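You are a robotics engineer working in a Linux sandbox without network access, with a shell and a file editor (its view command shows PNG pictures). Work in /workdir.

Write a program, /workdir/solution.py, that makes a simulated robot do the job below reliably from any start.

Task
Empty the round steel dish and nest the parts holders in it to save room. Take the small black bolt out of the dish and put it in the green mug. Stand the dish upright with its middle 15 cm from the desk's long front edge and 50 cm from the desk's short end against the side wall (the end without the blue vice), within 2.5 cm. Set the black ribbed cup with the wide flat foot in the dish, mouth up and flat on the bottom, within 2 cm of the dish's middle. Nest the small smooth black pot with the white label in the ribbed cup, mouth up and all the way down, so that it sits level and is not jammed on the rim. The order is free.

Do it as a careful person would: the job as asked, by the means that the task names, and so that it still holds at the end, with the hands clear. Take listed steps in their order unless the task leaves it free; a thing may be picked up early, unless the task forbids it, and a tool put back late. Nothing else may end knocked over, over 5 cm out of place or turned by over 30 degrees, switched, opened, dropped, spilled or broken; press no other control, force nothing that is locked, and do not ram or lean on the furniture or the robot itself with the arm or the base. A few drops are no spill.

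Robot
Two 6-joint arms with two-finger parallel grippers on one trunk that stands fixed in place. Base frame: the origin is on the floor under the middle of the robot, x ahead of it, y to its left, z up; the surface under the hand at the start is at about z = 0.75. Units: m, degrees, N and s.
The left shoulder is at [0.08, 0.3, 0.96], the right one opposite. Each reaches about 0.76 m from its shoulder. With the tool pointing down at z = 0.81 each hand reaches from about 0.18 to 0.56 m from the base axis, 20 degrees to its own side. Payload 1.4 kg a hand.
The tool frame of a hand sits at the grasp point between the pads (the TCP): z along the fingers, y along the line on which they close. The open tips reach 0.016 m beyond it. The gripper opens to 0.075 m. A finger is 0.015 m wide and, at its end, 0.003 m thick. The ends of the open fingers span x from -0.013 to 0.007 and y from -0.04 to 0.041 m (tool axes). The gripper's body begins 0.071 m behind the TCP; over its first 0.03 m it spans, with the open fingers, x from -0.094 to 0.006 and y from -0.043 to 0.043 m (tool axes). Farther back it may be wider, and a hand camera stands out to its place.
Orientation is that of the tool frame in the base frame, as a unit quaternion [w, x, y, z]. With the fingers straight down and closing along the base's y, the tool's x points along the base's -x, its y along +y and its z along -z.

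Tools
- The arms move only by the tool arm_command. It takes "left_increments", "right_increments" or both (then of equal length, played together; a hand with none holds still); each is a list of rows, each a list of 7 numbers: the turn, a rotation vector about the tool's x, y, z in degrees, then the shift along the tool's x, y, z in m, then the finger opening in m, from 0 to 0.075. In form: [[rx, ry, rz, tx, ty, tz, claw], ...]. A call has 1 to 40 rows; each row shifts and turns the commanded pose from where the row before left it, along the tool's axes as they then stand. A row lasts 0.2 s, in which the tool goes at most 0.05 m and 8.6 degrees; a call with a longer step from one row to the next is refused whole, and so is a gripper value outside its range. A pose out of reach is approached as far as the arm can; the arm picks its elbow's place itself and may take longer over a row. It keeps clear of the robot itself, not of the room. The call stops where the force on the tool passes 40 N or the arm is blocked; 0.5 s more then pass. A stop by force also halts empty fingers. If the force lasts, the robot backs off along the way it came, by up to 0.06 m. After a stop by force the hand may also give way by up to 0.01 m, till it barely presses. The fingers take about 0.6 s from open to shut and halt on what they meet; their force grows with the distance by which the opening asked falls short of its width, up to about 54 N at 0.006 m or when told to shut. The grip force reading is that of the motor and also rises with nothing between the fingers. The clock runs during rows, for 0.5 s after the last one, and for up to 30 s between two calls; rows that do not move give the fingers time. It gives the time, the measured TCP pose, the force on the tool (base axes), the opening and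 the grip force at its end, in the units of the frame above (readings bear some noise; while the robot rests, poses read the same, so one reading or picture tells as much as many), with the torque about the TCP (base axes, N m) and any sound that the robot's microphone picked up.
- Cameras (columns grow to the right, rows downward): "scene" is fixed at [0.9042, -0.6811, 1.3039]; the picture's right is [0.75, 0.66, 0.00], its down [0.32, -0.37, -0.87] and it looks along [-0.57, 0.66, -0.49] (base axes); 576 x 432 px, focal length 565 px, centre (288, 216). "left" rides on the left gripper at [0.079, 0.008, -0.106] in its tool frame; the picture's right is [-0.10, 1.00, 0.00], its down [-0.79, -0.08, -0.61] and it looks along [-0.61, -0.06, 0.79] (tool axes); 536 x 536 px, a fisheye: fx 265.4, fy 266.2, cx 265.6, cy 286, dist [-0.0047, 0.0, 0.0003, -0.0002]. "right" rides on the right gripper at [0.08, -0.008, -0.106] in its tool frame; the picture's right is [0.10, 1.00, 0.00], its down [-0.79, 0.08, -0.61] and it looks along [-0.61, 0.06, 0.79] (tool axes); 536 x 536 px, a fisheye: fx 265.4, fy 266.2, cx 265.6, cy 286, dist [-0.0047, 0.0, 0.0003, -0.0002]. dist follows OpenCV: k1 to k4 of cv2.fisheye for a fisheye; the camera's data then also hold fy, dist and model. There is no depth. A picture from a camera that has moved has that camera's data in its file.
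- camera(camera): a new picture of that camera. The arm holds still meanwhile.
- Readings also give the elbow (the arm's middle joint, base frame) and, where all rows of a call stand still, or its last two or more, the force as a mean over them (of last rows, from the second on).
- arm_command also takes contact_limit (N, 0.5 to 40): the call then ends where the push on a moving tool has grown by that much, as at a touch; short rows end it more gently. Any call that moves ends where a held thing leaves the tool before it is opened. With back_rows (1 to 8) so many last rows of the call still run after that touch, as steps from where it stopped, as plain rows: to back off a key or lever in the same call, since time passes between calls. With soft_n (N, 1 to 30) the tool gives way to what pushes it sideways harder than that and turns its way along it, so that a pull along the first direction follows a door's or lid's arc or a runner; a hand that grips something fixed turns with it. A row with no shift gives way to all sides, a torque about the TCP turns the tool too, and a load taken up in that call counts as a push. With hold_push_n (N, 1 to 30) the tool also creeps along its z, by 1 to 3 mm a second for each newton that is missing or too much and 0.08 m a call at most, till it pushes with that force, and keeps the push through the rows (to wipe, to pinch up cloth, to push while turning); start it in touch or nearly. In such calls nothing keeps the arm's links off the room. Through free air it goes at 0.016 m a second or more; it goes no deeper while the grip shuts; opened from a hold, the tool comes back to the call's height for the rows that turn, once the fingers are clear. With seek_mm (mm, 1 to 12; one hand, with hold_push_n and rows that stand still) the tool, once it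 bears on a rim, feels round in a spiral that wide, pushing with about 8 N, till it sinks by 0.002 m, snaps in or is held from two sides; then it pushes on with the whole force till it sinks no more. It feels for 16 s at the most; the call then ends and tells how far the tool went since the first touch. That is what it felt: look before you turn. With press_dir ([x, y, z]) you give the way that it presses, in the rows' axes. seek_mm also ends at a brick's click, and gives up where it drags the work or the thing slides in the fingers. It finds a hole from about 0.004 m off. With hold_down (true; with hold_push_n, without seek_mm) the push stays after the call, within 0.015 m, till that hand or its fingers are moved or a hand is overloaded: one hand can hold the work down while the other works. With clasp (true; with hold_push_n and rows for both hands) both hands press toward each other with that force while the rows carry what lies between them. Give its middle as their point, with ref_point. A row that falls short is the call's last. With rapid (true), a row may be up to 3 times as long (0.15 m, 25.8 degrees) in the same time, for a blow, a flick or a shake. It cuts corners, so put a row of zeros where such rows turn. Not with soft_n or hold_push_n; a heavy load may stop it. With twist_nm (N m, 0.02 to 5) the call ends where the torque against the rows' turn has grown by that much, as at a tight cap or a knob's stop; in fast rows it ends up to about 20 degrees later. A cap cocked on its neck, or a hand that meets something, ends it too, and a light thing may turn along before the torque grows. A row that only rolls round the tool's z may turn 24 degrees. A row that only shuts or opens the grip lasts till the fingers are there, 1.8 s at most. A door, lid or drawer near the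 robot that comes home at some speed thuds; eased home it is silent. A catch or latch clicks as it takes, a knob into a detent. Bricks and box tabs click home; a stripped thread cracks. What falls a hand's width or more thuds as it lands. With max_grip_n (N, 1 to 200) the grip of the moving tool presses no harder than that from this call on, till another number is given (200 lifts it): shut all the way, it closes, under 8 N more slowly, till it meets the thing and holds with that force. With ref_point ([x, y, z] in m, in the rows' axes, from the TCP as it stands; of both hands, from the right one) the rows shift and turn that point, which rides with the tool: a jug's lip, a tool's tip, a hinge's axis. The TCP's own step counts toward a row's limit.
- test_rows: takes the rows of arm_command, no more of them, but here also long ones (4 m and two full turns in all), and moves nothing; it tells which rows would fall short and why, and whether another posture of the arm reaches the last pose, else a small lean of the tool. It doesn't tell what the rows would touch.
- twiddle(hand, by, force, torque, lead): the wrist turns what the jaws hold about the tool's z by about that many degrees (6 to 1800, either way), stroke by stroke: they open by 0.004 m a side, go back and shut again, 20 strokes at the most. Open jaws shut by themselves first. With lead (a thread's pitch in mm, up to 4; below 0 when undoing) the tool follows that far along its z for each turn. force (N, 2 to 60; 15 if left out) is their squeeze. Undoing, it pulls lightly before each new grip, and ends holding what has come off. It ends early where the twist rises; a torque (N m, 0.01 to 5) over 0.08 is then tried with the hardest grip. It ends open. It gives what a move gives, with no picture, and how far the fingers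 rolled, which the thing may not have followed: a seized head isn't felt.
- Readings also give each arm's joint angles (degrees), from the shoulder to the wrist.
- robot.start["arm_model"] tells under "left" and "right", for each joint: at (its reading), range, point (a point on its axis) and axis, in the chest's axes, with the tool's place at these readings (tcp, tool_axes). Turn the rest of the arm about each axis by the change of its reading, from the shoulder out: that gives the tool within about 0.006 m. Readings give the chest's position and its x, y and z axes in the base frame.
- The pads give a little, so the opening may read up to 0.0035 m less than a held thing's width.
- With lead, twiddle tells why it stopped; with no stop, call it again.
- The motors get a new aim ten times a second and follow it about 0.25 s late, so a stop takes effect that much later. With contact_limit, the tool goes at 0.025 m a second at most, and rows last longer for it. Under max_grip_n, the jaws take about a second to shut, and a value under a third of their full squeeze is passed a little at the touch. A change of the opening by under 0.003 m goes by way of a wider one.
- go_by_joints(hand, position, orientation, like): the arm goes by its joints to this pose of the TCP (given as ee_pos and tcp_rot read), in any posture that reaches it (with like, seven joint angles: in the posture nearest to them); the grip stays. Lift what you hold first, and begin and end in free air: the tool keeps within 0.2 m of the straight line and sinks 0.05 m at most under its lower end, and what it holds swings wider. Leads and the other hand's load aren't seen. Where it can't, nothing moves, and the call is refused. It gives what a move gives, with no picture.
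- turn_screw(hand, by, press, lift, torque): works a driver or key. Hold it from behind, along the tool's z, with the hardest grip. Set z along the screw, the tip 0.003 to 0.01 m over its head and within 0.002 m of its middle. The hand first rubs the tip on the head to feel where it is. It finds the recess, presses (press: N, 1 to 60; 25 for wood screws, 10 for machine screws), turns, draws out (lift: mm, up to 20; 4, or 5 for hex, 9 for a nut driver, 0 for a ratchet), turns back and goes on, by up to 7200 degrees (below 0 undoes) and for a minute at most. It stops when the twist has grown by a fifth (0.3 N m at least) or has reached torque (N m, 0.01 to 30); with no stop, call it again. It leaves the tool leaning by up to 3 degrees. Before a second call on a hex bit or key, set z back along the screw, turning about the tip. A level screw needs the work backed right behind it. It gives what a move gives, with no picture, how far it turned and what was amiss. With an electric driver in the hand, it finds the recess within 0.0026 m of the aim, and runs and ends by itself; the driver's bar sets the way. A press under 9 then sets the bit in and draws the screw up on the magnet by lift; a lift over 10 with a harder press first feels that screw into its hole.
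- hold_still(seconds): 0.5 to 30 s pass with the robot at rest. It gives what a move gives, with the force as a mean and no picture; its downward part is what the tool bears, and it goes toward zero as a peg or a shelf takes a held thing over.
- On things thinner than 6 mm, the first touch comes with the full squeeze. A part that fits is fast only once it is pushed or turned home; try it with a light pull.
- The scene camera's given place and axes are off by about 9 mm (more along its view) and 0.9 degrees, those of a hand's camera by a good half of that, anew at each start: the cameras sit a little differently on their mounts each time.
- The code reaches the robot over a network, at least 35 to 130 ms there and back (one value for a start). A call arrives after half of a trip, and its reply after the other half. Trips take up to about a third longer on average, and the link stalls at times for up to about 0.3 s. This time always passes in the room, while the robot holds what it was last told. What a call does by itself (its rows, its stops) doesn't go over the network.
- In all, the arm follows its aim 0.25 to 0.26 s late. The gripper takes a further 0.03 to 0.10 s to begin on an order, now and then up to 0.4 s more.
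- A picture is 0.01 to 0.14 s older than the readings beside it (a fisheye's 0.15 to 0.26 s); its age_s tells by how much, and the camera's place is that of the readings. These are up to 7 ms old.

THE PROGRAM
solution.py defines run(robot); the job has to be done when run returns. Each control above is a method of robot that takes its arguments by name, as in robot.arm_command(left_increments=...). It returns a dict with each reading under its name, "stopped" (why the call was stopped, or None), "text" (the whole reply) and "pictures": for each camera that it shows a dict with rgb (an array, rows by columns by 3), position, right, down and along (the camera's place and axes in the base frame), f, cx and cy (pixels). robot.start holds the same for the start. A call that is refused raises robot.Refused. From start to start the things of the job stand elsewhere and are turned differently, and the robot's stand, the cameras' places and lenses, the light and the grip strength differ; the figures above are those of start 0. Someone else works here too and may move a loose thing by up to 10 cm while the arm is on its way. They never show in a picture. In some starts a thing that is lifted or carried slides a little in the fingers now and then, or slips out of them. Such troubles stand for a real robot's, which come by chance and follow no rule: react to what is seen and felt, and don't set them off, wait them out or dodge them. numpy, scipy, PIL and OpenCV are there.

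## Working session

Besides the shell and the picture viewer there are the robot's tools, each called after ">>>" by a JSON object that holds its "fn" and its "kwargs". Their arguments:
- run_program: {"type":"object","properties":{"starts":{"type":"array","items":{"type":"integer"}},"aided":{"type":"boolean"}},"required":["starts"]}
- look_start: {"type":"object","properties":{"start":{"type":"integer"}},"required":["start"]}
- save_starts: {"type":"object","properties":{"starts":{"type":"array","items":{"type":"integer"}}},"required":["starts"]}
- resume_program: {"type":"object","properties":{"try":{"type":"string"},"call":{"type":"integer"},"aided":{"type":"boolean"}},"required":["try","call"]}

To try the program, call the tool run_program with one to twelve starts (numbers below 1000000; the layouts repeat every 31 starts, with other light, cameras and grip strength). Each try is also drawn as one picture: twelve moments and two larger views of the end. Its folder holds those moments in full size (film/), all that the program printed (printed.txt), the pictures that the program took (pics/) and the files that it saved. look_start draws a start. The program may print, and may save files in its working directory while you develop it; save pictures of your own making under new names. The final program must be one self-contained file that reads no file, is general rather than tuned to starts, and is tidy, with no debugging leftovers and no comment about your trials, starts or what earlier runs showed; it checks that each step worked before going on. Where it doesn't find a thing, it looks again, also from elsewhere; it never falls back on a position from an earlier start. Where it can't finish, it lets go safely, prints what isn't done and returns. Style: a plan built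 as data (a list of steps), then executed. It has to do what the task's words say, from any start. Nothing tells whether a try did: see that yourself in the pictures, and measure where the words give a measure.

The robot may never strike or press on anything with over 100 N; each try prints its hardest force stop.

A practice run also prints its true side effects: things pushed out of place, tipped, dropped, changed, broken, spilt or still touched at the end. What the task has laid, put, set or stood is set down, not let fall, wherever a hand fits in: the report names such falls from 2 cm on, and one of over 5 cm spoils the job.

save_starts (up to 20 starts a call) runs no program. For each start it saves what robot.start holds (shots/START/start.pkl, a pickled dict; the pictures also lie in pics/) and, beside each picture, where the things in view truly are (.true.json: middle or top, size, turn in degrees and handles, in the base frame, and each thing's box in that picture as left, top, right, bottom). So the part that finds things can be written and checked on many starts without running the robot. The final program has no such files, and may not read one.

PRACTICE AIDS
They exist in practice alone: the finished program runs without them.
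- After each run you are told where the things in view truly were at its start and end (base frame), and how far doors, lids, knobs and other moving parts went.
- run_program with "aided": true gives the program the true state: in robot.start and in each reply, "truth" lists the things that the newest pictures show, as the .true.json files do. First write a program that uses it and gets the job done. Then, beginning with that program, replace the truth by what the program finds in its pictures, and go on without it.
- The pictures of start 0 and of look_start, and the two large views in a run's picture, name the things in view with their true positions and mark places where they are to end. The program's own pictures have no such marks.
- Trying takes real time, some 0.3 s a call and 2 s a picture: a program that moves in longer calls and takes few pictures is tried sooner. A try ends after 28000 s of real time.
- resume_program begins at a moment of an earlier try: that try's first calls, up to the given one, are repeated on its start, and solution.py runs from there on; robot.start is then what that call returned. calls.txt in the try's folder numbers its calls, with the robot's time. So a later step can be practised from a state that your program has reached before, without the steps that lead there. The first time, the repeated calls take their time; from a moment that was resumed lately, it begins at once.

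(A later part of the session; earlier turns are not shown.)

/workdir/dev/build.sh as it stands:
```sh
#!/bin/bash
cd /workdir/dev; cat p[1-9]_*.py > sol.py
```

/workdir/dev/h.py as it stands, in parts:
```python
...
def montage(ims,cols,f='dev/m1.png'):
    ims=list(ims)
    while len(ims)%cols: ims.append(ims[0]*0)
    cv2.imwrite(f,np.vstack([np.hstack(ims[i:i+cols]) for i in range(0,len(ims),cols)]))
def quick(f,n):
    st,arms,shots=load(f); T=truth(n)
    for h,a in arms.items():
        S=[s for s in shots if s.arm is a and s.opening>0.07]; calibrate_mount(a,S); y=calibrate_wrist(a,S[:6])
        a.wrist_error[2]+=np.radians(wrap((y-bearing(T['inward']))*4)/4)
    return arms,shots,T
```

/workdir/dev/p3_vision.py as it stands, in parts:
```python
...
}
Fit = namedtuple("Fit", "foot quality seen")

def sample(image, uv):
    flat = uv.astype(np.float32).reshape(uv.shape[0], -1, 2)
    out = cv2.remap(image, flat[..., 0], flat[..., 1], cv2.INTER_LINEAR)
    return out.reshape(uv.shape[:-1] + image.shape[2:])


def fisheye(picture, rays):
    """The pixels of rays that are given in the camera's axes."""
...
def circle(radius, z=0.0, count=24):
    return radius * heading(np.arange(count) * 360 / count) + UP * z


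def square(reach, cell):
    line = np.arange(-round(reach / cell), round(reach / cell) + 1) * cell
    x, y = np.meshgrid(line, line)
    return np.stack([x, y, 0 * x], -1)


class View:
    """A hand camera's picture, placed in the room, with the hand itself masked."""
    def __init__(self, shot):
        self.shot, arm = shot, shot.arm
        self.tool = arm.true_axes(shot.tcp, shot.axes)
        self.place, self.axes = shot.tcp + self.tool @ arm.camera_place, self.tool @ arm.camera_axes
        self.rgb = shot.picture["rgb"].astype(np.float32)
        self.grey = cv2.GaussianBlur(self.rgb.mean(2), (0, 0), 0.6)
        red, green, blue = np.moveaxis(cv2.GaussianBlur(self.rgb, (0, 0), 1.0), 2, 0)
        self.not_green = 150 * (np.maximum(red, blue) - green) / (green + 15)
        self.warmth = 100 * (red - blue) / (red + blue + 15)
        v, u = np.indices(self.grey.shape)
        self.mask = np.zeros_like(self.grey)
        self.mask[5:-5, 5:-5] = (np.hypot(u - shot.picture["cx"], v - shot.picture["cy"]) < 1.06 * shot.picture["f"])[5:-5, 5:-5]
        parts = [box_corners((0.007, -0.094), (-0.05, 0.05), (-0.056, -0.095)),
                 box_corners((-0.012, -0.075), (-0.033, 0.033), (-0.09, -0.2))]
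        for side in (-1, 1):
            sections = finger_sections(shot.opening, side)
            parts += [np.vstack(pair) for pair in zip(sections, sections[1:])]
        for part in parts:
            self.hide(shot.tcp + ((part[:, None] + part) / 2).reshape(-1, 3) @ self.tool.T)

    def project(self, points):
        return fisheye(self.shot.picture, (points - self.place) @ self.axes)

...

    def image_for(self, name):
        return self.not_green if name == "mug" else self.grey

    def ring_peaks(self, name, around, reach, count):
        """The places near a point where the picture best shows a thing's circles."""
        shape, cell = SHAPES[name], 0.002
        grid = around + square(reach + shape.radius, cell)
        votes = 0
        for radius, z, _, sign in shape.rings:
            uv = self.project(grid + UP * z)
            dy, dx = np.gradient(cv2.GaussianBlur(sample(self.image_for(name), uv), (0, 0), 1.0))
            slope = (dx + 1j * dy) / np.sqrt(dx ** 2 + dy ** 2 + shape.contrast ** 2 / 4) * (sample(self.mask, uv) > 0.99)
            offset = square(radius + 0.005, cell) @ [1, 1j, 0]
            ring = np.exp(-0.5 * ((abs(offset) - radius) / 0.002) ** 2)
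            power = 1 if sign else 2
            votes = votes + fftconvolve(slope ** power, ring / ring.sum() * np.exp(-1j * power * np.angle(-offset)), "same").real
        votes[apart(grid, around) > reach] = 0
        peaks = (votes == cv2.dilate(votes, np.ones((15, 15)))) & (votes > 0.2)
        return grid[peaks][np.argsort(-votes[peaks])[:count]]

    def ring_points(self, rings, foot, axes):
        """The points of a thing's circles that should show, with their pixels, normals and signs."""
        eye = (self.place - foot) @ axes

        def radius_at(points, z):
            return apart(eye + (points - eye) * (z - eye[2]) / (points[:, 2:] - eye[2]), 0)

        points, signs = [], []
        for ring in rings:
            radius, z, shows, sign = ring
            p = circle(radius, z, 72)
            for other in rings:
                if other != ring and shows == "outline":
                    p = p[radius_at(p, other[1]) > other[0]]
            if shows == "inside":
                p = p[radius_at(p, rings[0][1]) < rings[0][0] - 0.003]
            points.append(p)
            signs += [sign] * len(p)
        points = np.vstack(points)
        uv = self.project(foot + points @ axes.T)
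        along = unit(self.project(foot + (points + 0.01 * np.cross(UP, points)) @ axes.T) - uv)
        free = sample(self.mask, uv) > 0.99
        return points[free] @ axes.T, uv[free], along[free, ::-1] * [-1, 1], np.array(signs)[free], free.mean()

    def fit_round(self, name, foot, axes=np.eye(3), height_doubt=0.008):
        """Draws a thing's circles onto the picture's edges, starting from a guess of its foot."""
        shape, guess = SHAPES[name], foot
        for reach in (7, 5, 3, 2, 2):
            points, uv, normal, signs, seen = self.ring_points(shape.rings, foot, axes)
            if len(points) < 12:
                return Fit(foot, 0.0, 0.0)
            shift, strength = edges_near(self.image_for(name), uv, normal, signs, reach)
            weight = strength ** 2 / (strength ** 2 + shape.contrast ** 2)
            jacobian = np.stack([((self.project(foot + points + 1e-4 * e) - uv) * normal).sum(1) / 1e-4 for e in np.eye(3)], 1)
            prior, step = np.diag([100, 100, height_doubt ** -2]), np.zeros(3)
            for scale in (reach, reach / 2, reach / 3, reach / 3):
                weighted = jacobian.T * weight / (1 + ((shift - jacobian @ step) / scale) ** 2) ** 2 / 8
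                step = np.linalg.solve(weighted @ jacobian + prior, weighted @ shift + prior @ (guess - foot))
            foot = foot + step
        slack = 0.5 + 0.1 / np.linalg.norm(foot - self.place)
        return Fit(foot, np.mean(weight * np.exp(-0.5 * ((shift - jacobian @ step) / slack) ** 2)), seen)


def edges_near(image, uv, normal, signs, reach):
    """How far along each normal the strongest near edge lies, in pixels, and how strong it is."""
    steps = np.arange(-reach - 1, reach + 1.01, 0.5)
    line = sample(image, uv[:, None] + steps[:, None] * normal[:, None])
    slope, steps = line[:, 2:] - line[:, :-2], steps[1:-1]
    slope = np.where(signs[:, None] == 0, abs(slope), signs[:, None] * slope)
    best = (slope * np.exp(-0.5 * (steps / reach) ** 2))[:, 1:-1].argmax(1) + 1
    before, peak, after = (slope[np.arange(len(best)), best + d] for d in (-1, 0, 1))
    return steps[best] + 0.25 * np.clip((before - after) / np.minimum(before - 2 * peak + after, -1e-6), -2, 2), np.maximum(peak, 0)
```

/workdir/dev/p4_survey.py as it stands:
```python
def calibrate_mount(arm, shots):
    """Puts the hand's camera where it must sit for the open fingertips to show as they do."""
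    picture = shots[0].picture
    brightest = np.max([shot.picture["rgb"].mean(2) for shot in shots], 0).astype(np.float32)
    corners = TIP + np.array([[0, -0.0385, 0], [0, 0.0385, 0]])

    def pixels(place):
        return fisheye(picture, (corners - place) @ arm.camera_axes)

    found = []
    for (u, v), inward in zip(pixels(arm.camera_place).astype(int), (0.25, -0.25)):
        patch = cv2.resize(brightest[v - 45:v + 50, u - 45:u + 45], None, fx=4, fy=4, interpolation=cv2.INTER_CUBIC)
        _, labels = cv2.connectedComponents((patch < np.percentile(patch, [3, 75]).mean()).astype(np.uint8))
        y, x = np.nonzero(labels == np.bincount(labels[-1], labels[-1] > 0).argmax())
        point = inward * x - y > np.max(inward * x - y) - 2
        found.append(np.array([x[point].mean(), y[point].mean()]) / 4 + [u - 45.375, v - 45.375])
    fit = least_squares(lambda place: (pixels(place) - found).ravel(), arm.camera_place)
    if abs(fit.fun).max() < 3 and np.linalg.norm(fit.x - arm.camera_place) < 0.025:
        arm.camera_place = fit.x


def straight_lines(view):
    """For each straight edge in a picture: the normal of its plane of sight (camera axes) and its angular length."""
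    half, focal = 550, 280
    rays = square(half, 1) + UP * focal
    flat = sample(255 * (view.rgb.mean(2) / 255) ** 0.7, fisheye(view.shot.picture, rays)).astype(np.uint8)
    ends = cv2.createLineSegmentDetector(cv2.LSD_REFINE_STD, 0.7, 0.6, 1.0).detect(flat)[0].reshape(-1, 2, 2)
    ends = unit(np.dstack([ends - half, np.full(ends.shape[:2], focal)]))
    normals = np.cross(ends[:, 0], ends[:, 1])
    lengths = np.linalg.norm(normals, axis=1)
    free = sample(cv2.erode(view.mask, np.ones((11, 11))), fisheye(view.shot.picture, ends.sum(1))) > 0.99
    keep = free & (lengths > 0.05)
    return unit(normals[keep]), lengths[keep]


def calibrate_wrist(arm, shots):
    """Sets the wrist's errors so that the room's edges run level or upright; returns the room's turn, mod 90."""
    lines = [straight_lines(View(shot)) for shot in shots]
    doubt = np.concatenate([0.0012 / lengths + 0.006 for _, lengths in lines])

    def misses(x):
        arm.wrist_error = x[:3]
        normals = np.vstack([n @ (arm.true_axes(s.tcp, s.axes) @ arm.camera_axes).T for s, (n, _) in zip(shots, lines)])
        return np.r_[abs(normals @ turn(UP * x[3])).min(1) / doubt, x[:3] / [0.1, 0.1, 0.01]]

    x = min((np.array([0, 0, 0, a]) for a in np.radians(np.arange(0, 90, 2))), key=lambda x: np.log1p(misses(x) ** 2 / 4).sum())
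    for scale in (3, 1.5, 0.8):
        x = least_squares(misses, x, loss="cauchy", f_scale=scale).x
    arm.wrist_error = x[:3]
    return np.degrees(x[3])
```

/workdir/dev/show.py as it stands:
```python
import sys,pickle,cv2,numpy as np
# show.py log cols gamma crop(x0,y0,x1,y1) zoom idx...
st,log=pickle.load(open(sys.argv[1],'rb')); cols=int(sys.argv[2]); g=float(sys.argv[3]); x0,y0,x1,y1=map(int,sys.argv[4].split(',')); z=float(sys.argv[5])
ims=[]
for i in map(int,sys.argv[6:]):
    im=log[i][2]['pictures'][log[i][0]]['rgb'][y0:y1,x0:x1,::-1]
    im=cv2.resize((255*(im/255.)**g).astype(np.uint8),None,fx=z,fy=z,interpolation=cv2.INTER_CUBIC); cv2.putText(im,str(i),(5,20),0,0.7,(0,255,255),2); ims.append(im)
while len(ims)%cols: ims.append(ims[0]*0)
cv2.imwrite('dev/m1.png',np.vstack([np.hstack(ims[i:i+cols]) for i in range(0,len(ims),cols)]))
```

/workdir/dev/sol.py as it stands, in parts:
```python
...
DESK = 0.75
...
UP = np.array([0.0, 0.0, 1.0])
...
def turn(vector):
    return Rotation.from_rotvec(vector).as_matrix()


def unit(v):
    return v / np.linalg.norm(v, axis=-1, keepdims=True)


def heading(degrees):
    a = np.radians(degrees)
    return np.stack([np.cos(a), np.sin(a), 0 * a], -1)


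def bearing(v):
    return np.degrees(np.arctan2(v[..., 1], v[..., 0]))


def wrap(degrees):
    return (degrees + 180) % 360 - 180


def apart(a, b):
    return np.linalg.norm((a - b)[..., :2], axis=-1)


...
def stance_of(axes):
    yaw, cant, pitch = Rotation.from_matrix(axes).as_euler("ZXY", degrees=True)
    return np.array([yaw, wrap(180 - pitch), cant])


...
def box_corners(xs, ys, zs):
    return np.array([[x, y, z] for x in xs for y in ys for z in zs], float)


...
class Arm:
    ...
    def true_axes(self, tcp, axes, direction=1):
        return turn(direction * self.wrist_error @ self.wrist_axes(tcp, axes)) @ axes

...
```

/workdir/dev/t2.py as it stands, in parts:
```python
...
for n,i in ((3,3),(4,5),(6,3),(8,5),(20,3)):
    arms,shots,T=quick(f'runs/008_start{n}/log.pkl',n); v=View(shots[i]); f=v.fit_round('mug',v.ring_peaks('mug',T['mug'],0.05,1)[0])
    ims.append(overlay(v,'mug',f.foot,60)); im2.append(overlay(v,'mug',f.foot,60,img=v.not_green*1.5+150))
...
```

View /workdir/dev/m1.png

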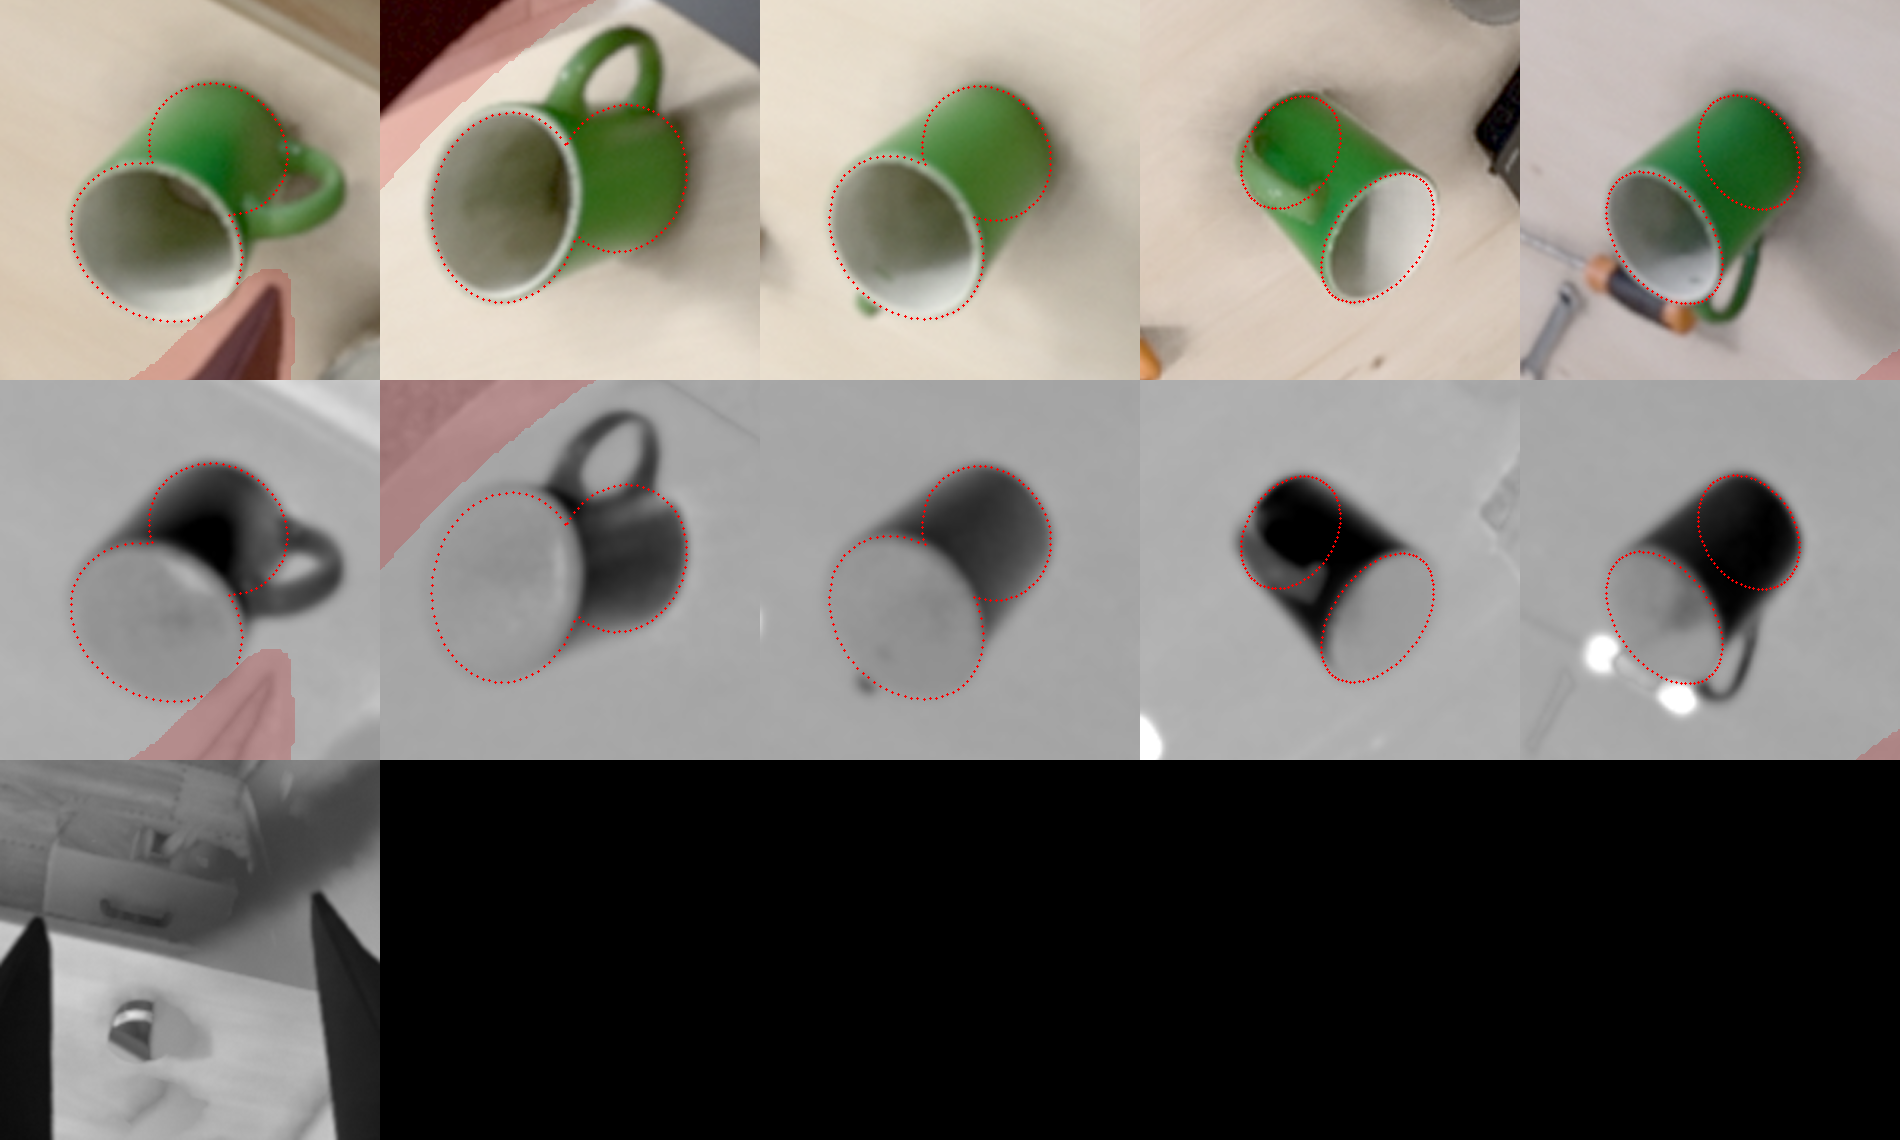

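```bash
cd /workdir && python3 - <<'EOF'
import re
p='dev/p3_vision.py'; s=open(p).read()
old=s[:s.index('Fit = namedtuple')]
new='''# A circular edge of a round thing: which part of it shows, in which layer of the picture,
# and whether that layer rises outward (1), falls (-1) or may do either (0).
Ring = namedtuple("Ring", "radius z shows layer sign")
# A round thing: the least slope that counts as one of its edges, and the least quality of a true fit.
Shape = namedtuple("Shape", "radius height contrast quality rings")
SHAPES = {
    "mug": Shape(0.040, 0.095, 3, 0.42, [Ring(0.0375, 0.095, "whole", GREY, 0), Ring(0.0385, 0.094, "near", GREEN, 1),
                                         Ring(0.0357, 0.0076, "near", GREEN, -1)]),
    "dish": Shape(0.075, 0.042, 3, 0.45, [Ring(0.0735, 0.042, "whole", GREY, 0), Ring(0.060, 0.013, "inside", GREY, 0)]),
    "cup": Shape(0.036, 0.024, 8, 0.72, [Ring(0.0286, 0.024, "outline", GREY, 1), Ring(0.0348, 0.0037, "outline", GREY, 1)]),
    "pot": Shape(0.028, 0.035, 8, 0.55, [Ring(0.0274, 0.035, "whole", GREY, 1), Ring(0.0242, 0.0055, "outline", GREY, 1)]),
}
'''
s=s.replace(old,'GREY, GREEN, WARMTH = range(3)\n'+new)
s=s.replace('''        self.grey = cv2.GaussianBlur(self.rgb.mean(2), (0, 0), 0.6)
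        red, green, blue = np.moveaxis(cv2.GaussianBlur(self.rgb, (0, 0), 1.0), 2, 0)
        self.not_green = 150 * (np.maximum(red, blue) - green) / (green + 15)
        self.warmth = 100 * (red - blue) / (red + blue + 15)
''','''        self.grey = cv2.GaussianBlur(self.rgb.mean(2), (0, 0), 0.6)
        red, green, blue = np.moveaxis(cv2.GaussianBlur(self.rgb, (0, 0), 0.8), 2, 0)
        greenness = np.clip(150 * (green - np.maximum(red, blue)) / (green + 15), 0, 40)
        self.layers = np.dstack([self.grey, greenness, 100 * (red - blue) / (red + blue + 15)])
''')
s=s.replace('''    def image_for(self, name):
        return self.not_green if name == "mug" else self.grey

''','')
a=s.index('    def ring_peaks'); b=s.index('    def fit_round')
s=s[:a]+'''    def ring_peaks(self, name, around, reach, count):
        """The places near a point where the picture best shows a thing's circles."""
        shape, cell = SHAPES[name], 0.002
        grid = around + square(reach + shape.radius, cell)
        votes = 0
        for ring in shape.rings:
            uv = self.project(grid + UP * ring.z)
            dy, dx = np.gradient(cv2.GaussianBlur(sample(self.layers, uv)[..., ring.layer], (0, 0), 1.0))
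            slope = (dx + 1j * dy) / np.sqrt(dx ** 2 + dy ** 2 + shape.contrast ** 2 / 4) * (sample(self.mask, uv) > 0.99)
            offset = square(ring.radius + 0.005, cell) @ [-1, -1j, 0]
            band = np.exp(-0.5 * ((abs(offset) - ring.radius) / 0.002) ** 2)
            power = 1 if ring.sign else 2
            kernel = (ring.sign or 1) * band / band.sum() * np.exp(-1j * power * np.angle(offset))
            votes = votes + fftconvolve(slope ** power, kernel, "same").real
        votes[apart(grid, around) > reach] = 0
        peaks = (votes == cv2.dilate(votes, np.ones((15, 15)))) & (votes > 0.2)
        return grid[peaks][np.argsort(-votes[peaks])[:count]]

    def ring_points(self, rings, foot, axes):
        """The points of a thing's circles that should show: offsets, pixels, outward normals, layers and signs."""
        eye = (self.place - foot) @ axes

        def radius_at(points, z):
            return apart(eye + (points - eye) * (z - eye[2]) / (points[:, 2:] - eye[2]), 0)

        rows = []
        for ring in rings:
            p = circle(ring.radius, ring.z, 72)
            if ring.shows == "outline":
                p = p[np.all([radius_at(p, other.z) > other.radius for other in rings if other != ring], 0)]
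            elif ring.shows == "inside":
                p = p[radius_at(p, rings[0].z) < rings[0].radius - 0.003]
            elif ring.shows == "near":
                p = p[(p[:, :2] * unit(eye - p)[:, :2]).sum(1) > 0.1 * ring.radius]
            rows += [[*point, ring.layer, ring.sign] for point in p]
        points, kinds = np.hsplit(np.array(rows), [3])
        uv = self.project(foot + points @ axes.T)
        along = unit(self.project(foot + (points + 0.01 * np.cross(UP, points)) @ axes.T) - uv)
        free = sample(self.mask, uv) > 0.99
        return points[free] @ axes.T, uv[free], along[free, ::-1] * [-1, 1], kinds[free].astype(int), free.mean()

'''+s[b:]
s=s.replace("points, uv, normal, signs, seen =","points, uv, normal, kinds, seen =").replace("edges_near(self.image_for(name), uv, normal, signs, reach)","edges_near(self.layers, uv, normal, *kinds.T, reach)")
s=s.replace("def edges_near(image, uv, normal, signs, reach):","def edges_near(layers, uv, normal, layer, signs, reach):").replace("line = sample(image, uv[:, None] + steps[:, None] * normal[:, None])","line = sample(layers, uv[:, None] + steps[:, None] * normal[:, None])[np.arange(len(uv)), :, layer]")
open(p,'w').write(s)
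p='dev/p4_survey.py'; s=open(p).read()
s=s.replace("(patch < np.percentile(patch, [3, 75]).mean())","(patch < np.sqrt(np.prod(np.percentile(patch, [5, 55]) + 10)) - 10)")
a=s.index('def straight_lines')
s=s[:a]+'''def straight_lines(view):
    """For each straight edge in a picture: the normal of its plane of sight (camera axes), and its doubt."""
    half, focal = 550, 280
    rays = square(half, 1) + UP * focal
    flat = sample(255 * (view.rgb.mean(2) / 255) ** 0.7, fisheye(view.shot.picture, rays)).astype(np.uint8)
    ends = cv2.createLineSegmentDetector(cv2.LSD_REFINE_STD, 0.7, 0.6, 1.0).detect(flat)[0].reshape(-1, 2, 2)
    ends = unit(np.dstack([ends - half, np.full(ends.shape[:2], focal)]))
    normals = np.cross(ends[:, 0], ends[:, 1])
    lengths = np.linalg.norm(normals, axis=1)
    free = sample(cv2.erode(view.mask, np.ones((11, 11))), fisheye(view.shot.picture, ends.sum(1))) > 0.99
    keep = free & (lengths > 0.05)
    return unit(normals[keep]), 0.0012 / lengths[keep] + 0.002


def skew(normals, room_turn):
    """How far each line is from running along one of the room's three axes."""
    return abs(normals @ turn(UP * room_turn)).min(1)


def robust_fit(misses, x):
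    for scale in (4, 2, 1):
        x = least_squares(misses, x, loss="cauchy", f_scale=scale).x
    return x


def calibrate_wrist(arm, shots):
    """Sets the wrist's errors so that the room's edges run level or upright; returns the room's turn, mod 90 degrees."""
    lines = [straight_lines(View(shot)) for shot in shots]
    doubt = np.concatenate([d for _, d in lines]) + 0.004

    def misses(x):
        arm.wrist_error = np.array([x[0], x[1], 0])
        normals = np.vstack([n @ (arm.true_axes(s.tcp, s.axes) @ arm.camera_axes).T for s, (n, _) in zip(shots, lines)])
        return skew(normals, x[2]) / doubt

    guesses = box_corners((-0.04, 0, 0.04), (-0.04, 0, 0.04), np.radians(np.arange(0, 90, 2)))
    x = robust_fit(misses, min(guesses, key=lambda x: np.log1p(misses(x) ** 2 / 4).sum()))
    arm.wrist_error = np.array([x[0], x[1], 0])
    return x[2]


def trued_view(shot, room_turn):
    """A view, turned about the hand by what its own straight lines show to be left of the error."""
    view = View(shot)
    normals, doubt = straight_lines(view)
    fix = turn(robust_fit(lambda x: np.r_[skew(normals @ (turn(x) @ view.axes).T, room_turn) / doubt, x / 0.012], np.zeros(3)))
    view.place, view.axes = shot.tcp + fix @ (view.place - shot.tcp), fix @ view.axes
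    return view


'''
open(p,'w').write(s)
p='dev/h.py'; s=open(p).read()
s=s.replace("a.wrist_error[2]+=np.radians(wrap((y-bearing(T['inward']))*4)/4)","a.wrist_error[2]+=np.radians(wrap((np.degrees(y)-bearing(T['inward']))*4)/4)")
open(p,'w').write(s)
EOF
dev/build.sh
cat > dev/t1.py <<'EOF'
from h import *
import matplotlib; matplotlib.use('agg'); import matplotlib.pyplot as plt
fig,ax=plt.subplots(6,3,figsize=(19,13))
for k,n in enumerate((3,4,6,8,10,20)):
    arms,shots,T=quick(f'runs/008_start{n}/log.pkl',n); print(n)
    I=T['inward'];A=np.cross(UP,I)
    for i,s in enumerate(shots):
        v=trued_view(s,np.radians(bearing(T['inward']))); out=''
        for name in SHAPES:
            ctr=v.place*[1,1,0]+UP*DESK+0.12*heading(stance_of(v.tool)[0])
            F=[v.fit_round(name,p) for p in v.ring_peaks(name,ctr,0.45,4)]
            good=[f for f in F if name in T and apart(f.foot,T[name])<0.035]; bad=[f for f in F if not any(f is g for g in good) and f.seen>0.5]
            g=max(good,key=lambda f:f.quality) if good else None
            out+=(f"{name} "+(f"{np.round((g.foot-T[name])*1000).astype(int)} q{g.quality:.2f} s{g.seen:.1f}" if g else '-')+f" /{max([f.quality for f in bad],default=0):.2f}").ljust(40)
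        print('  ',i,out)
        x=np.arange(-.06,.06,.001)
        for j,(P,lay) in enumerate(((T['goal']+(x[:,None,None]-.15)*I+np.arange(-.2,.2,.002)[:,None]*A,0),(T['goal']+(x[:,None,None]+.5)*A+np.arange(-.13,.2,.002)[:,None]*I,0),(T['goal']+(x[:,None,None]+.5)*A+np.arange(-.13,.2,.002)[:,None]*I,2))):
            uv=v.project(P); ok=(sample(v.mask,uv)>.99).all(0)
            if ok.mean()>.25 and (j==0 or abs((v.place-T['goal'])@A-.5)<.6): ax[k,j].plot(x*1000,np.median(sample(v.layers,uv)[:,ok,lay],1),label=str(i))
    for a in ax[k]: a.grid(); a.legend(fontsize=7)
plt.tight_layout(); plt.savefig('dev/m1.png')
EOF
python3 dev/t1.py
```

```text
Traceback (most recent call last):
  File "/workdir/dev/t1.py", line 2, in <module>
    import matplotlib; matplotlib.use('agg'); import matplotlib.pyplot as plt
    ^^^^^^^^^^^^^^^^^
ModuleNotFoundError: No module named 'matplotlib'
```

```bash
cd /workdir && cat >> dev/h.py <<'EOF'
COL=[(0,0,255),(0,160,0),(255,0,0),(0,160,200),(200,0,200),(200,160,0),(0,0,0),(120,120,120)]*3
def plot(curves,w=600,h=190):
    im=np.full((h,w,3),255,'u1')
    if not curves: return im
    lo=min(c.min() for _,c in curves);hi=max(c.max() for _,c in curves)
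    for k in range(13): cv2.line(im,(k*w//12,0),(k*w//12,h),(225,225,225) if k!=6 else (120,120,120),1)
    for i,c in curves: cv2.polylines(im,[np.c_[np.linspace(0,w,len(c)),h-5-(c-lo)/(hi-lo)*(h-10)].astype('i4')],False,COL[i],1,cv2.LINE_AA)
    cv2.putText(im,'%.0f..%.0f'%(lo,hi),(3,14),0,.5,(0,0,0),1); cv2.rectangle(im,(0,0),(w-1,h-1),(0,0,0)); return im
EOF
python3 - <<'EOF'
p='/workdir/dev/t1.py'; s=open(p).read()
s=s.replace("import matplotlib; matplotlib.use('agg'); import matplotlib.pyplot as plt\nfig,ax=plt.subplots(6,3,figsize=(19,13))","ax=[[] for _ in range(18)]")
s=s.replace("ax[k,j].plot(x*1000,np.median(sample(v.layers,uv)[:,ok,lay],1),label=str(i))","ax[k*3+j].append((i,np.median(sample(v.layers,uv)[:,ok,lay],1)))")
s=s[:s.index("    for a in ax[k]")]+"montage([plot(a) for a in ax],3)\n"
open(p,'w').write(s)
EOF
python3 dev/t1.py
```

```text
3
   0 mug [-7 14  0] q0.55 s1.0 /0.28         dish - /0.30                            cup [-5  4  0] q0.93 s0.7 /0.65         pot [-4  4  1] q0.71 s0.6 /0.60         
   1 mug - /0.18                             dish [-3 12  1] q0.70 s1.0 /0.35        cup [-1  7  0] q0.94 s1.0 /0.62         pot [-1  5  1] q0.72 s1.0 /0.53         
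   2 mug - /0.25                             dish [-18  22   0] q0.42 s0.3 /0.34     cup [-5  7 -1] q0.93 s1.0 /0.33         pot - /0.55                             
   3 mug [ 0 -4 -2] q0.48 s0.9 /0.24         dish [-5 -9  3] q0.69 s1.0 /0.29        cup - /0.40                             pot - /0.28                             
   4 mug [-2  2 -1] q0.48 s0.7 /0.20         dish [-8 -2  1] q0.50 s0.5 /0.29        cup - /0.36                             pot - /0.28                             
   5 mug [ 9 11 -1] q0.58 s1.0 /0.25         dish - /0.24                            cup - /0.32                             pot - /0.29                             
   6 mug [ 2  2 -3] q0.51 s1.0 /0.30         dish - /0.33                            cup - /0.40                             pot - /0.26                             
4
   0 mug - /0.31                             dish - /0.28                            cup - /0.25                             pot - /0.15                             
   1 mug - /0.33                             dish - /0.23                            cup - /0.62                             pot [ 9 -4  1] q0.73 s1.0 /0.16         
   2 mug - /0.29                             dish - /0.28                            cup - /0.22                             pot - /0.18                             
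   3 mug - /0.28                             dish [ 5 -4  0] q0.59 s0.5 /0.22        cup [ 3 -7 -2] q0.91 s1.0 /0.46         pot [ 2 -7 -2] q0.70 s1.0 /0.54         
   4 mug - /0.28                             dish [1 4 4] q0.55 s1.0 /0.26           cup - /0.54                             pot [ 0 -1 -3] q0.68 s1.0 /0.12         
   5 mug [10  6  0] q0.55 s1.0 /0.29         dish [7 1 3] q0.70 s1.0 /0.29           cup - /0.21                             pot - /0.24                             
   6 mug - /0.25                             dish [2 2 7] q0.68 s1.0 /0.26           cup - /0.62                             pot [ 5 -6 -1] q0.65 s0.8 /0.11         
6
   0 mug - /0.26                             dish [-7  7  1] q0.72 s0.8 /0.37        cup [-7  0  2] q0.93 s1.0 /0.56         pot [-8  0  1] q0.72 s1.0 /0.36         
   1 mug - /0.22                             dish - /0.22                            cup [-2  5  3] q0.94 s1.0 /0.53         pot [-4  5  2] q0.81 s1.0 /0.47         
   2 mug - /0.28                             dish [-5 15  1] q0.78 s0.8 /0.34        cup [-4  6  1] q0.93 s1.0 /0.50         pot [-6  6  0] q0.71 s1.0 /0.34         
   3 mug [ 4  3 -1] q0.54 s1.0 /0.19         dish [3 2 4] q0.64 s0.9 /0.21           cup [ 6  5 -1] q0.91 s1.0 /0.41         pot - /0.55                             
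   4 mug [ 2 -3 -2] q0.54 s1.0 /0.24         dish [-3 -5  3] q0.69 s0.8 /0.25        cup - /0.38                             pot - /0.30                             
   5 mug [-1 -1 -2] q0.54 s1.0 /0.23         dish [-7 -4  2] q0.70 s0.8 /0.22        cup - /0.41                             pot - /0.23                             
   6 mug [-4 -2  0] q0.55 s1.0 /0.21         dish [-2 -1  2] q0.66 s0.8 /0.27        cup - /0.41                             pot - /0.27                             
8
   0 mug - /0.20                             dish [-3 11  3] q0.73 s0.9 /0.19        cup [-2  6  2] q0.92 s1.0 /0.47         pot [-2  4  3] q0.75 s1.0 /0.29         
   1 mug - /0.23                             dish [-9 33  0] q0.36 s0.6 /0.25        cup [-1 10  5] q0.89 s1.0 /0.48         pot [0 9 6] q0.74 s1.0 /0.34            
   2 mug - /0.28                             dish [-5  9  1] q0.73 s1.0 /0.25        cup [-4  4  3] q0.91 s1.0 /0.50         pot [-4  3  3] q0.72 s1.0 /0.30         
   3 mug [ 6 -2 -3] q0.64 s1.0 /0.20         dish [ 3 -2  5] q0.73 s1.0 /0.41        cup [ 6 -2  3] q0.89 s1.0 /0.37         pot - /0.54                             
   4 mug [ 3  0 -3] q0.58 s1.0 /0.22         dish [-2 -2  3] q0.76 s0.9 /0.25        cup - /0.45                             pot - /0.26                             
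   5 mug [ 5  5 -3] q0.55 s1.0 /0.19         dish [ 1 -2  1] q0.56 s0.5 /0.31        cup - /0.32                             pot - /0.25                             
   6 mug [ 2  1 -3] q0.54 s1.0 /0.25         dish [-22 -17   0] q0.27 s0.7 /0.33     cup - /0.40                             pot - /0.28                             
10
   0 mug - /0.31                             dish - /0.27                            cup - /0.60                             pot [-3  4  3] q0.76 s1.0 /0.18         
   1 mug - /0.29                             dish - /0.27                            cup - /0.19                             pot - /0.19                             
   2 mug - /0.29                             dish - /0.27                            cup - /0.27                             pot - /0.28                             
   3 mug - /0.18                             dish [-1  6  0] q0.56 s0.6 /0.25        cup - /0.48                             pot [-7  3  0] q0.71 s1.0 /0.24         
   4 mug - /0.19                             dish [-1  5  5] q0.60 s1.0 /0.30        cup [-3  0  0] q0.92 s1.0 /0.19         pot - /0.41                             
   5 mug [ 5 -5 -4] q0.55 s1.0 /0.19         dish [ 1 -2  5] q0.64 s1.0 /0.29        cup [ 1 -7  2] q0.92 s1.0 /0.64         pot [ 1 -8  2] q0.75 s1.0 /0.54         
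   6 mug [2 3 0] q0.49 s0.3 /0.20            dish [-4  8  4] q0.63 s1.0 /0.20        cup [-5  2 -1] q0.92 s1.0 /0.21         pot - /0.51                             
20
   0 mug - /0.25                             dish [-1  5  0] q0.71 s0.5 /0.19        cup - /0.28                             pot - /0.18                             
   1 mug - /0.23                             dish [0 8 2] q0.62 s0.7 /0.28           cup [0 3 2] q0.89 s1.0 /0.46            pot [1 3 1] q0.69 s1.0 /0.45            
   2 mug - /0.24                             dish [-3  8  1] q0.68 s0.5 /0.19        cup - /0.50                             pot - /0.16                             
   3 mug [-1  9  1] q0.46 s1.0 /0.16         dish [-2  5  1] q0.67 s0.8 /0.35        cup - /0.41                             pot - /0.28                             
   4 mug [-4  0  4] q0.55 s0.8 /0.18         dish [-9 -3  0] q0.42 s0.5 /0.30        cup - /0.45                             pot - /0.33                             
   5 mug [-4 -2  1] q0.42 s1.0 /0.19         dish [-16 -19   0] q0.32 s0.6 /0.31     cup - /0.38                             pot - /0.27                             
   6 mug [-5  0  0] q0.66 s0.5 /0.18         dish - /0.37                            cup - /0.36                             pot - /0.23                             
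```

View /workdir/dev/m1.png

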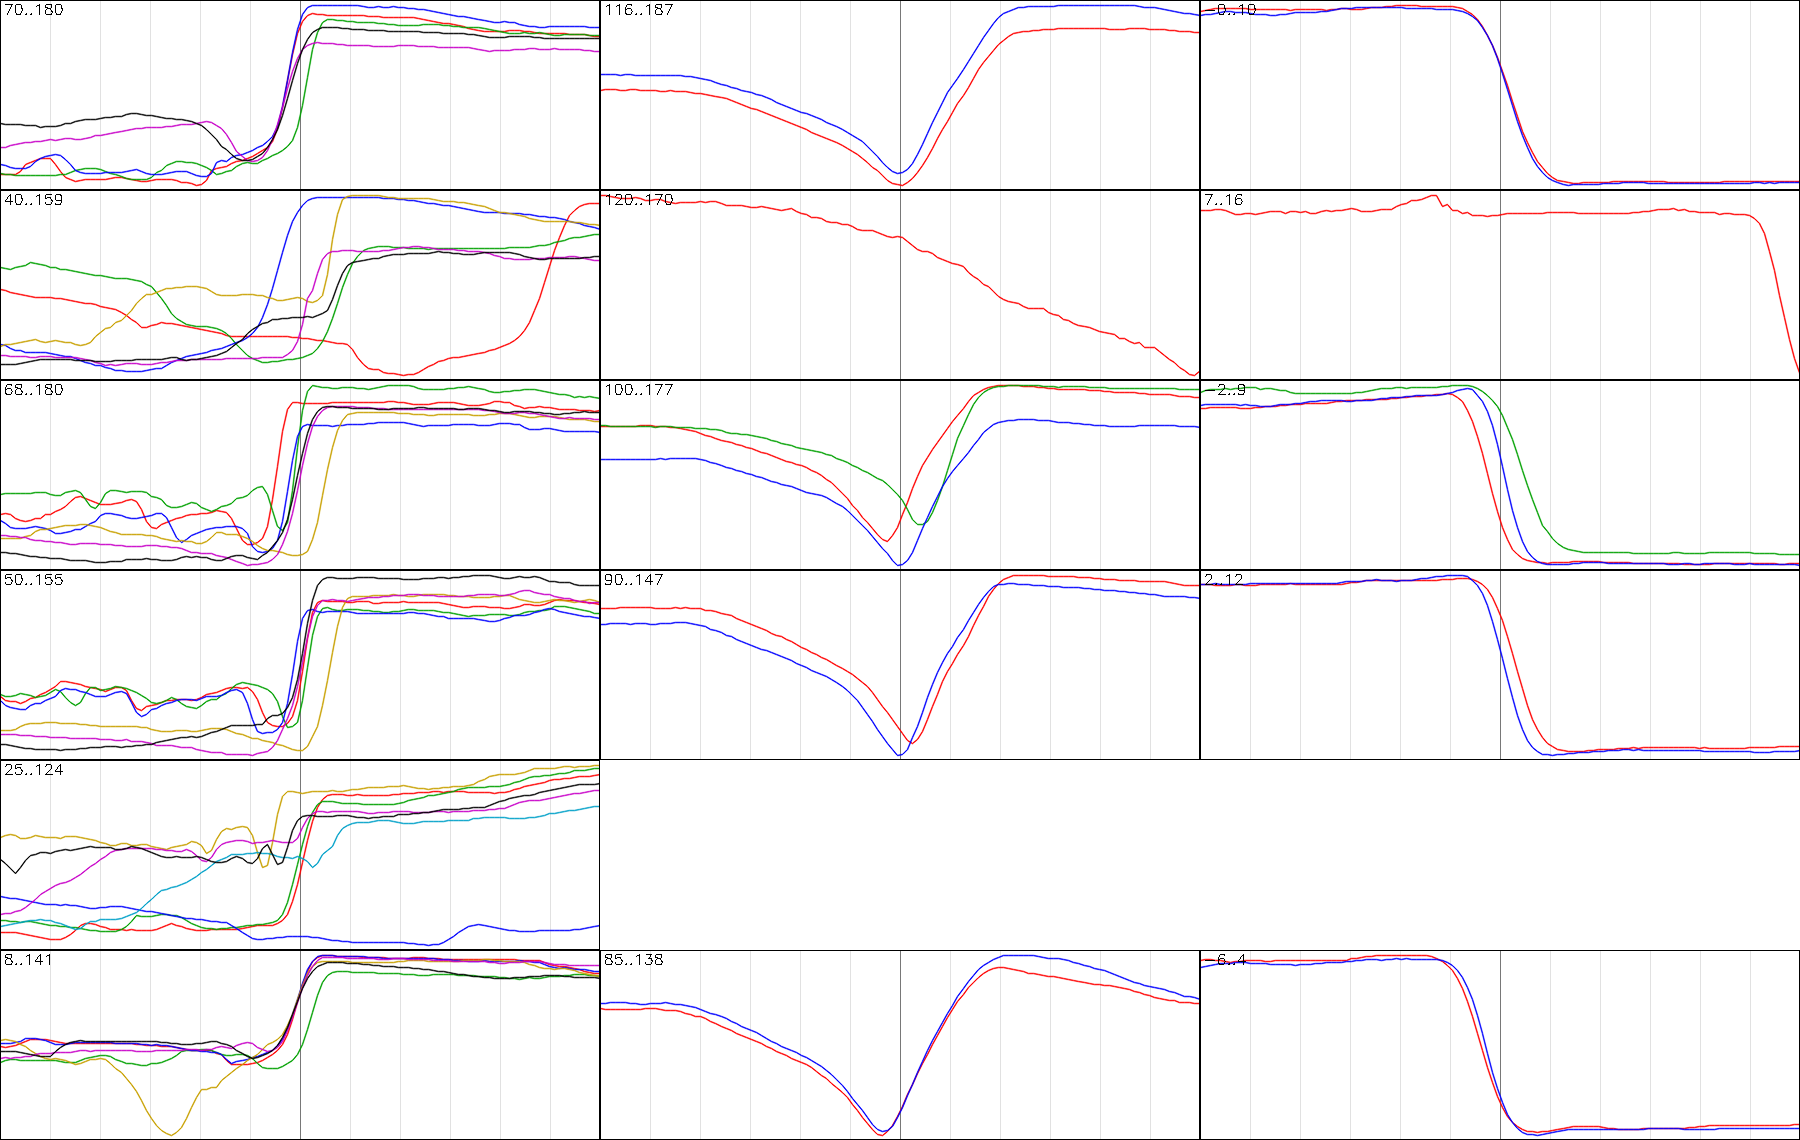

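```bash
cd /workdir && cat > dev/t3.py <<'EOF'
from h import *
for n in (3,4,6,8,10,20):
    arms,shots,T=quick(f'runs/008_start{n}/log.pkl',n); print(n,[np.degrees(a.wrist_error) for a in arms.values()],[a.camera_place*1000 for a in arms.values()])
    rt=np.radians(bearing(T['inward'])); o=[]
    for i,s in enumerate(shots):
        v0=View(s); v=trued_view(s,rt); nn,d=straight_lines(v0); W=nn@v.axes.T; r=skew(W,rt)/d; ax=abs(W@turn(UP*rt)).argmin(1)
        o.append(f"{np.degrees(Rotation.from_matrix(v.axes@v0.axes.T).as_rotvec())} {np.bincount(ax[r<1.5],minlength=3)}/{len(r)}")
    print('   ',' | '.join(o))
EOF
python3 dev/t3.py; python3 dev/show.py runs/008_start10/log.pkl 4 0.7 0,0,536,536 0.9 0 1 2 3 4 5 6
```

```text
3 [array([-3.4,  0.1,  1.1]), array([-3.5,  1.6, -1.6])] [array([  72.5,    4.1, -100.7]), array([  76.6,   -9.9, -104.4])]
    [-0.4 -0.2  0.2] [12 53 21]/139 | [-0.2  0.2  0.1] [14 59 19]/178 | [-0.4 -0.2 -0.6] [14 50 24]/152 | [-0.2 -0.  -0.1] [12 49 18]/171 | [-0.2 -0.1  0.1] [16 35 18]/152 | [ 0.2 -0.3  0.1] [14 45 11]/109 | [-0.3 -0.1 -0.3] [15 45 19]/150
4 [array([-0.2, -0.1, -2.2]), array([-3.4,  3.4,  2.6])] [array([  77.5,   12. , -107.3]), array([  81.6,   -4.6, -104.1])]
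    [-2.1 -5.1  1.2] [ 5 28 17]/123 | [ 0.1 -0.3  0. ] [12 32 14]/142 | [ 0.1  0.8 -0.1] [14 30 12]/134 | [-0.5  0.4  0.1] [11 18  9]/125 | [0.1 0.4 0.2] [12 12 12]/133 | [-0.  -0.4  0.2] [ 5 16  6]/127 | [-0.6 -0.3 -0.5] [13 10  8]/125
6 [array([-2.3, -3. ,  3.5]), array([ 0.1, -3.1,  2.6])] [array([  75.6,    7.4, -109.6]), array([  81.5,  -11.4, -102.4])]
    [-0.5 -0.3  0.1] [13 37 34]/145 | [-0.2 -0.   0.3] [13 58 18]/148 | [-0.4  0.1 -1.1] [ 9 35 28]/138 | [-0.6 -1.  -0.3] [11 32 10]/131 | [-0.4 -0.5  0.4] [13 32 19]/143 | [ 0.3 -0.1  0.5] [11 51 16]/143 | [-0.3  0.1 -0.4] [ 9 32 28]/152
8 [array([-3.4, -0.4,  2.4]), array([-1.9, -1.4, -1.2])] [array([  85.7,    4.8, -108.2]), array([  83.6,   -9.1, -101.8])]
    [-0.6 -0.1 -0.1] [13 42 32]/163 | [0.3 0.2 0.1] [16 53 25]/173 | [-0.4 -0.4 -0.3] [16 36 24]/153 | [-0.  -1.  -0.3] [21 60 16]/184 | [-0.3  0.   0.2] [15 36 18]/144 | [ 0.2 -0.   0.2] [14 75 23]/171 | [-0.2  0.1 -0.1] [13 60 26]/172
10 [array([-1.7, -1.2, -0.1]), array([ 1.5,  1.9, -3.4])] [array([  81.6,    9.9, -101. ]), array([  82.7,   -8.5, -112.7])]
    [-0.   0.2 -0.1] [15 43 13]/137 | [ 0.3 -0.1  0.2] [18 50 16]/147 | [-4.9 -5.1 -0. ] [ 6 41  9]/126 | [-0.3 -0.2 -0. ] [13 22 17]/119 | [-0.1  0.   0.1] [16 21  8]/134 | [ 0.3 -0.3  0.1] [11 13 21]/174 | [-0.2 -0.  -0.1] [12 24  5]/137
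20 [array([-2.5,  1.5, -1.9]), array([ 0.8, -1.3,  3.1])] [array([  82.4,    5.2, -108.9]), array([  80.6,   -8.2, -107.5])]
    [-0.2 -0.  -0.1] [11 47 27]/137 | [-0.1  0.1  0.2] [14 53 21]/177 | [ 0.  -0.2 -0.3] [13 38 21]/136 | [-0.3  0.1  0.1] [13 51 19]/175 | [-0.2 -0.1 -0. ] [17 47 18]/168 | [ 0.3 -0.6  0.3] [13 53 10]/150 | [-0.4 -0.2 -0.3] [15 45 21]/157
```

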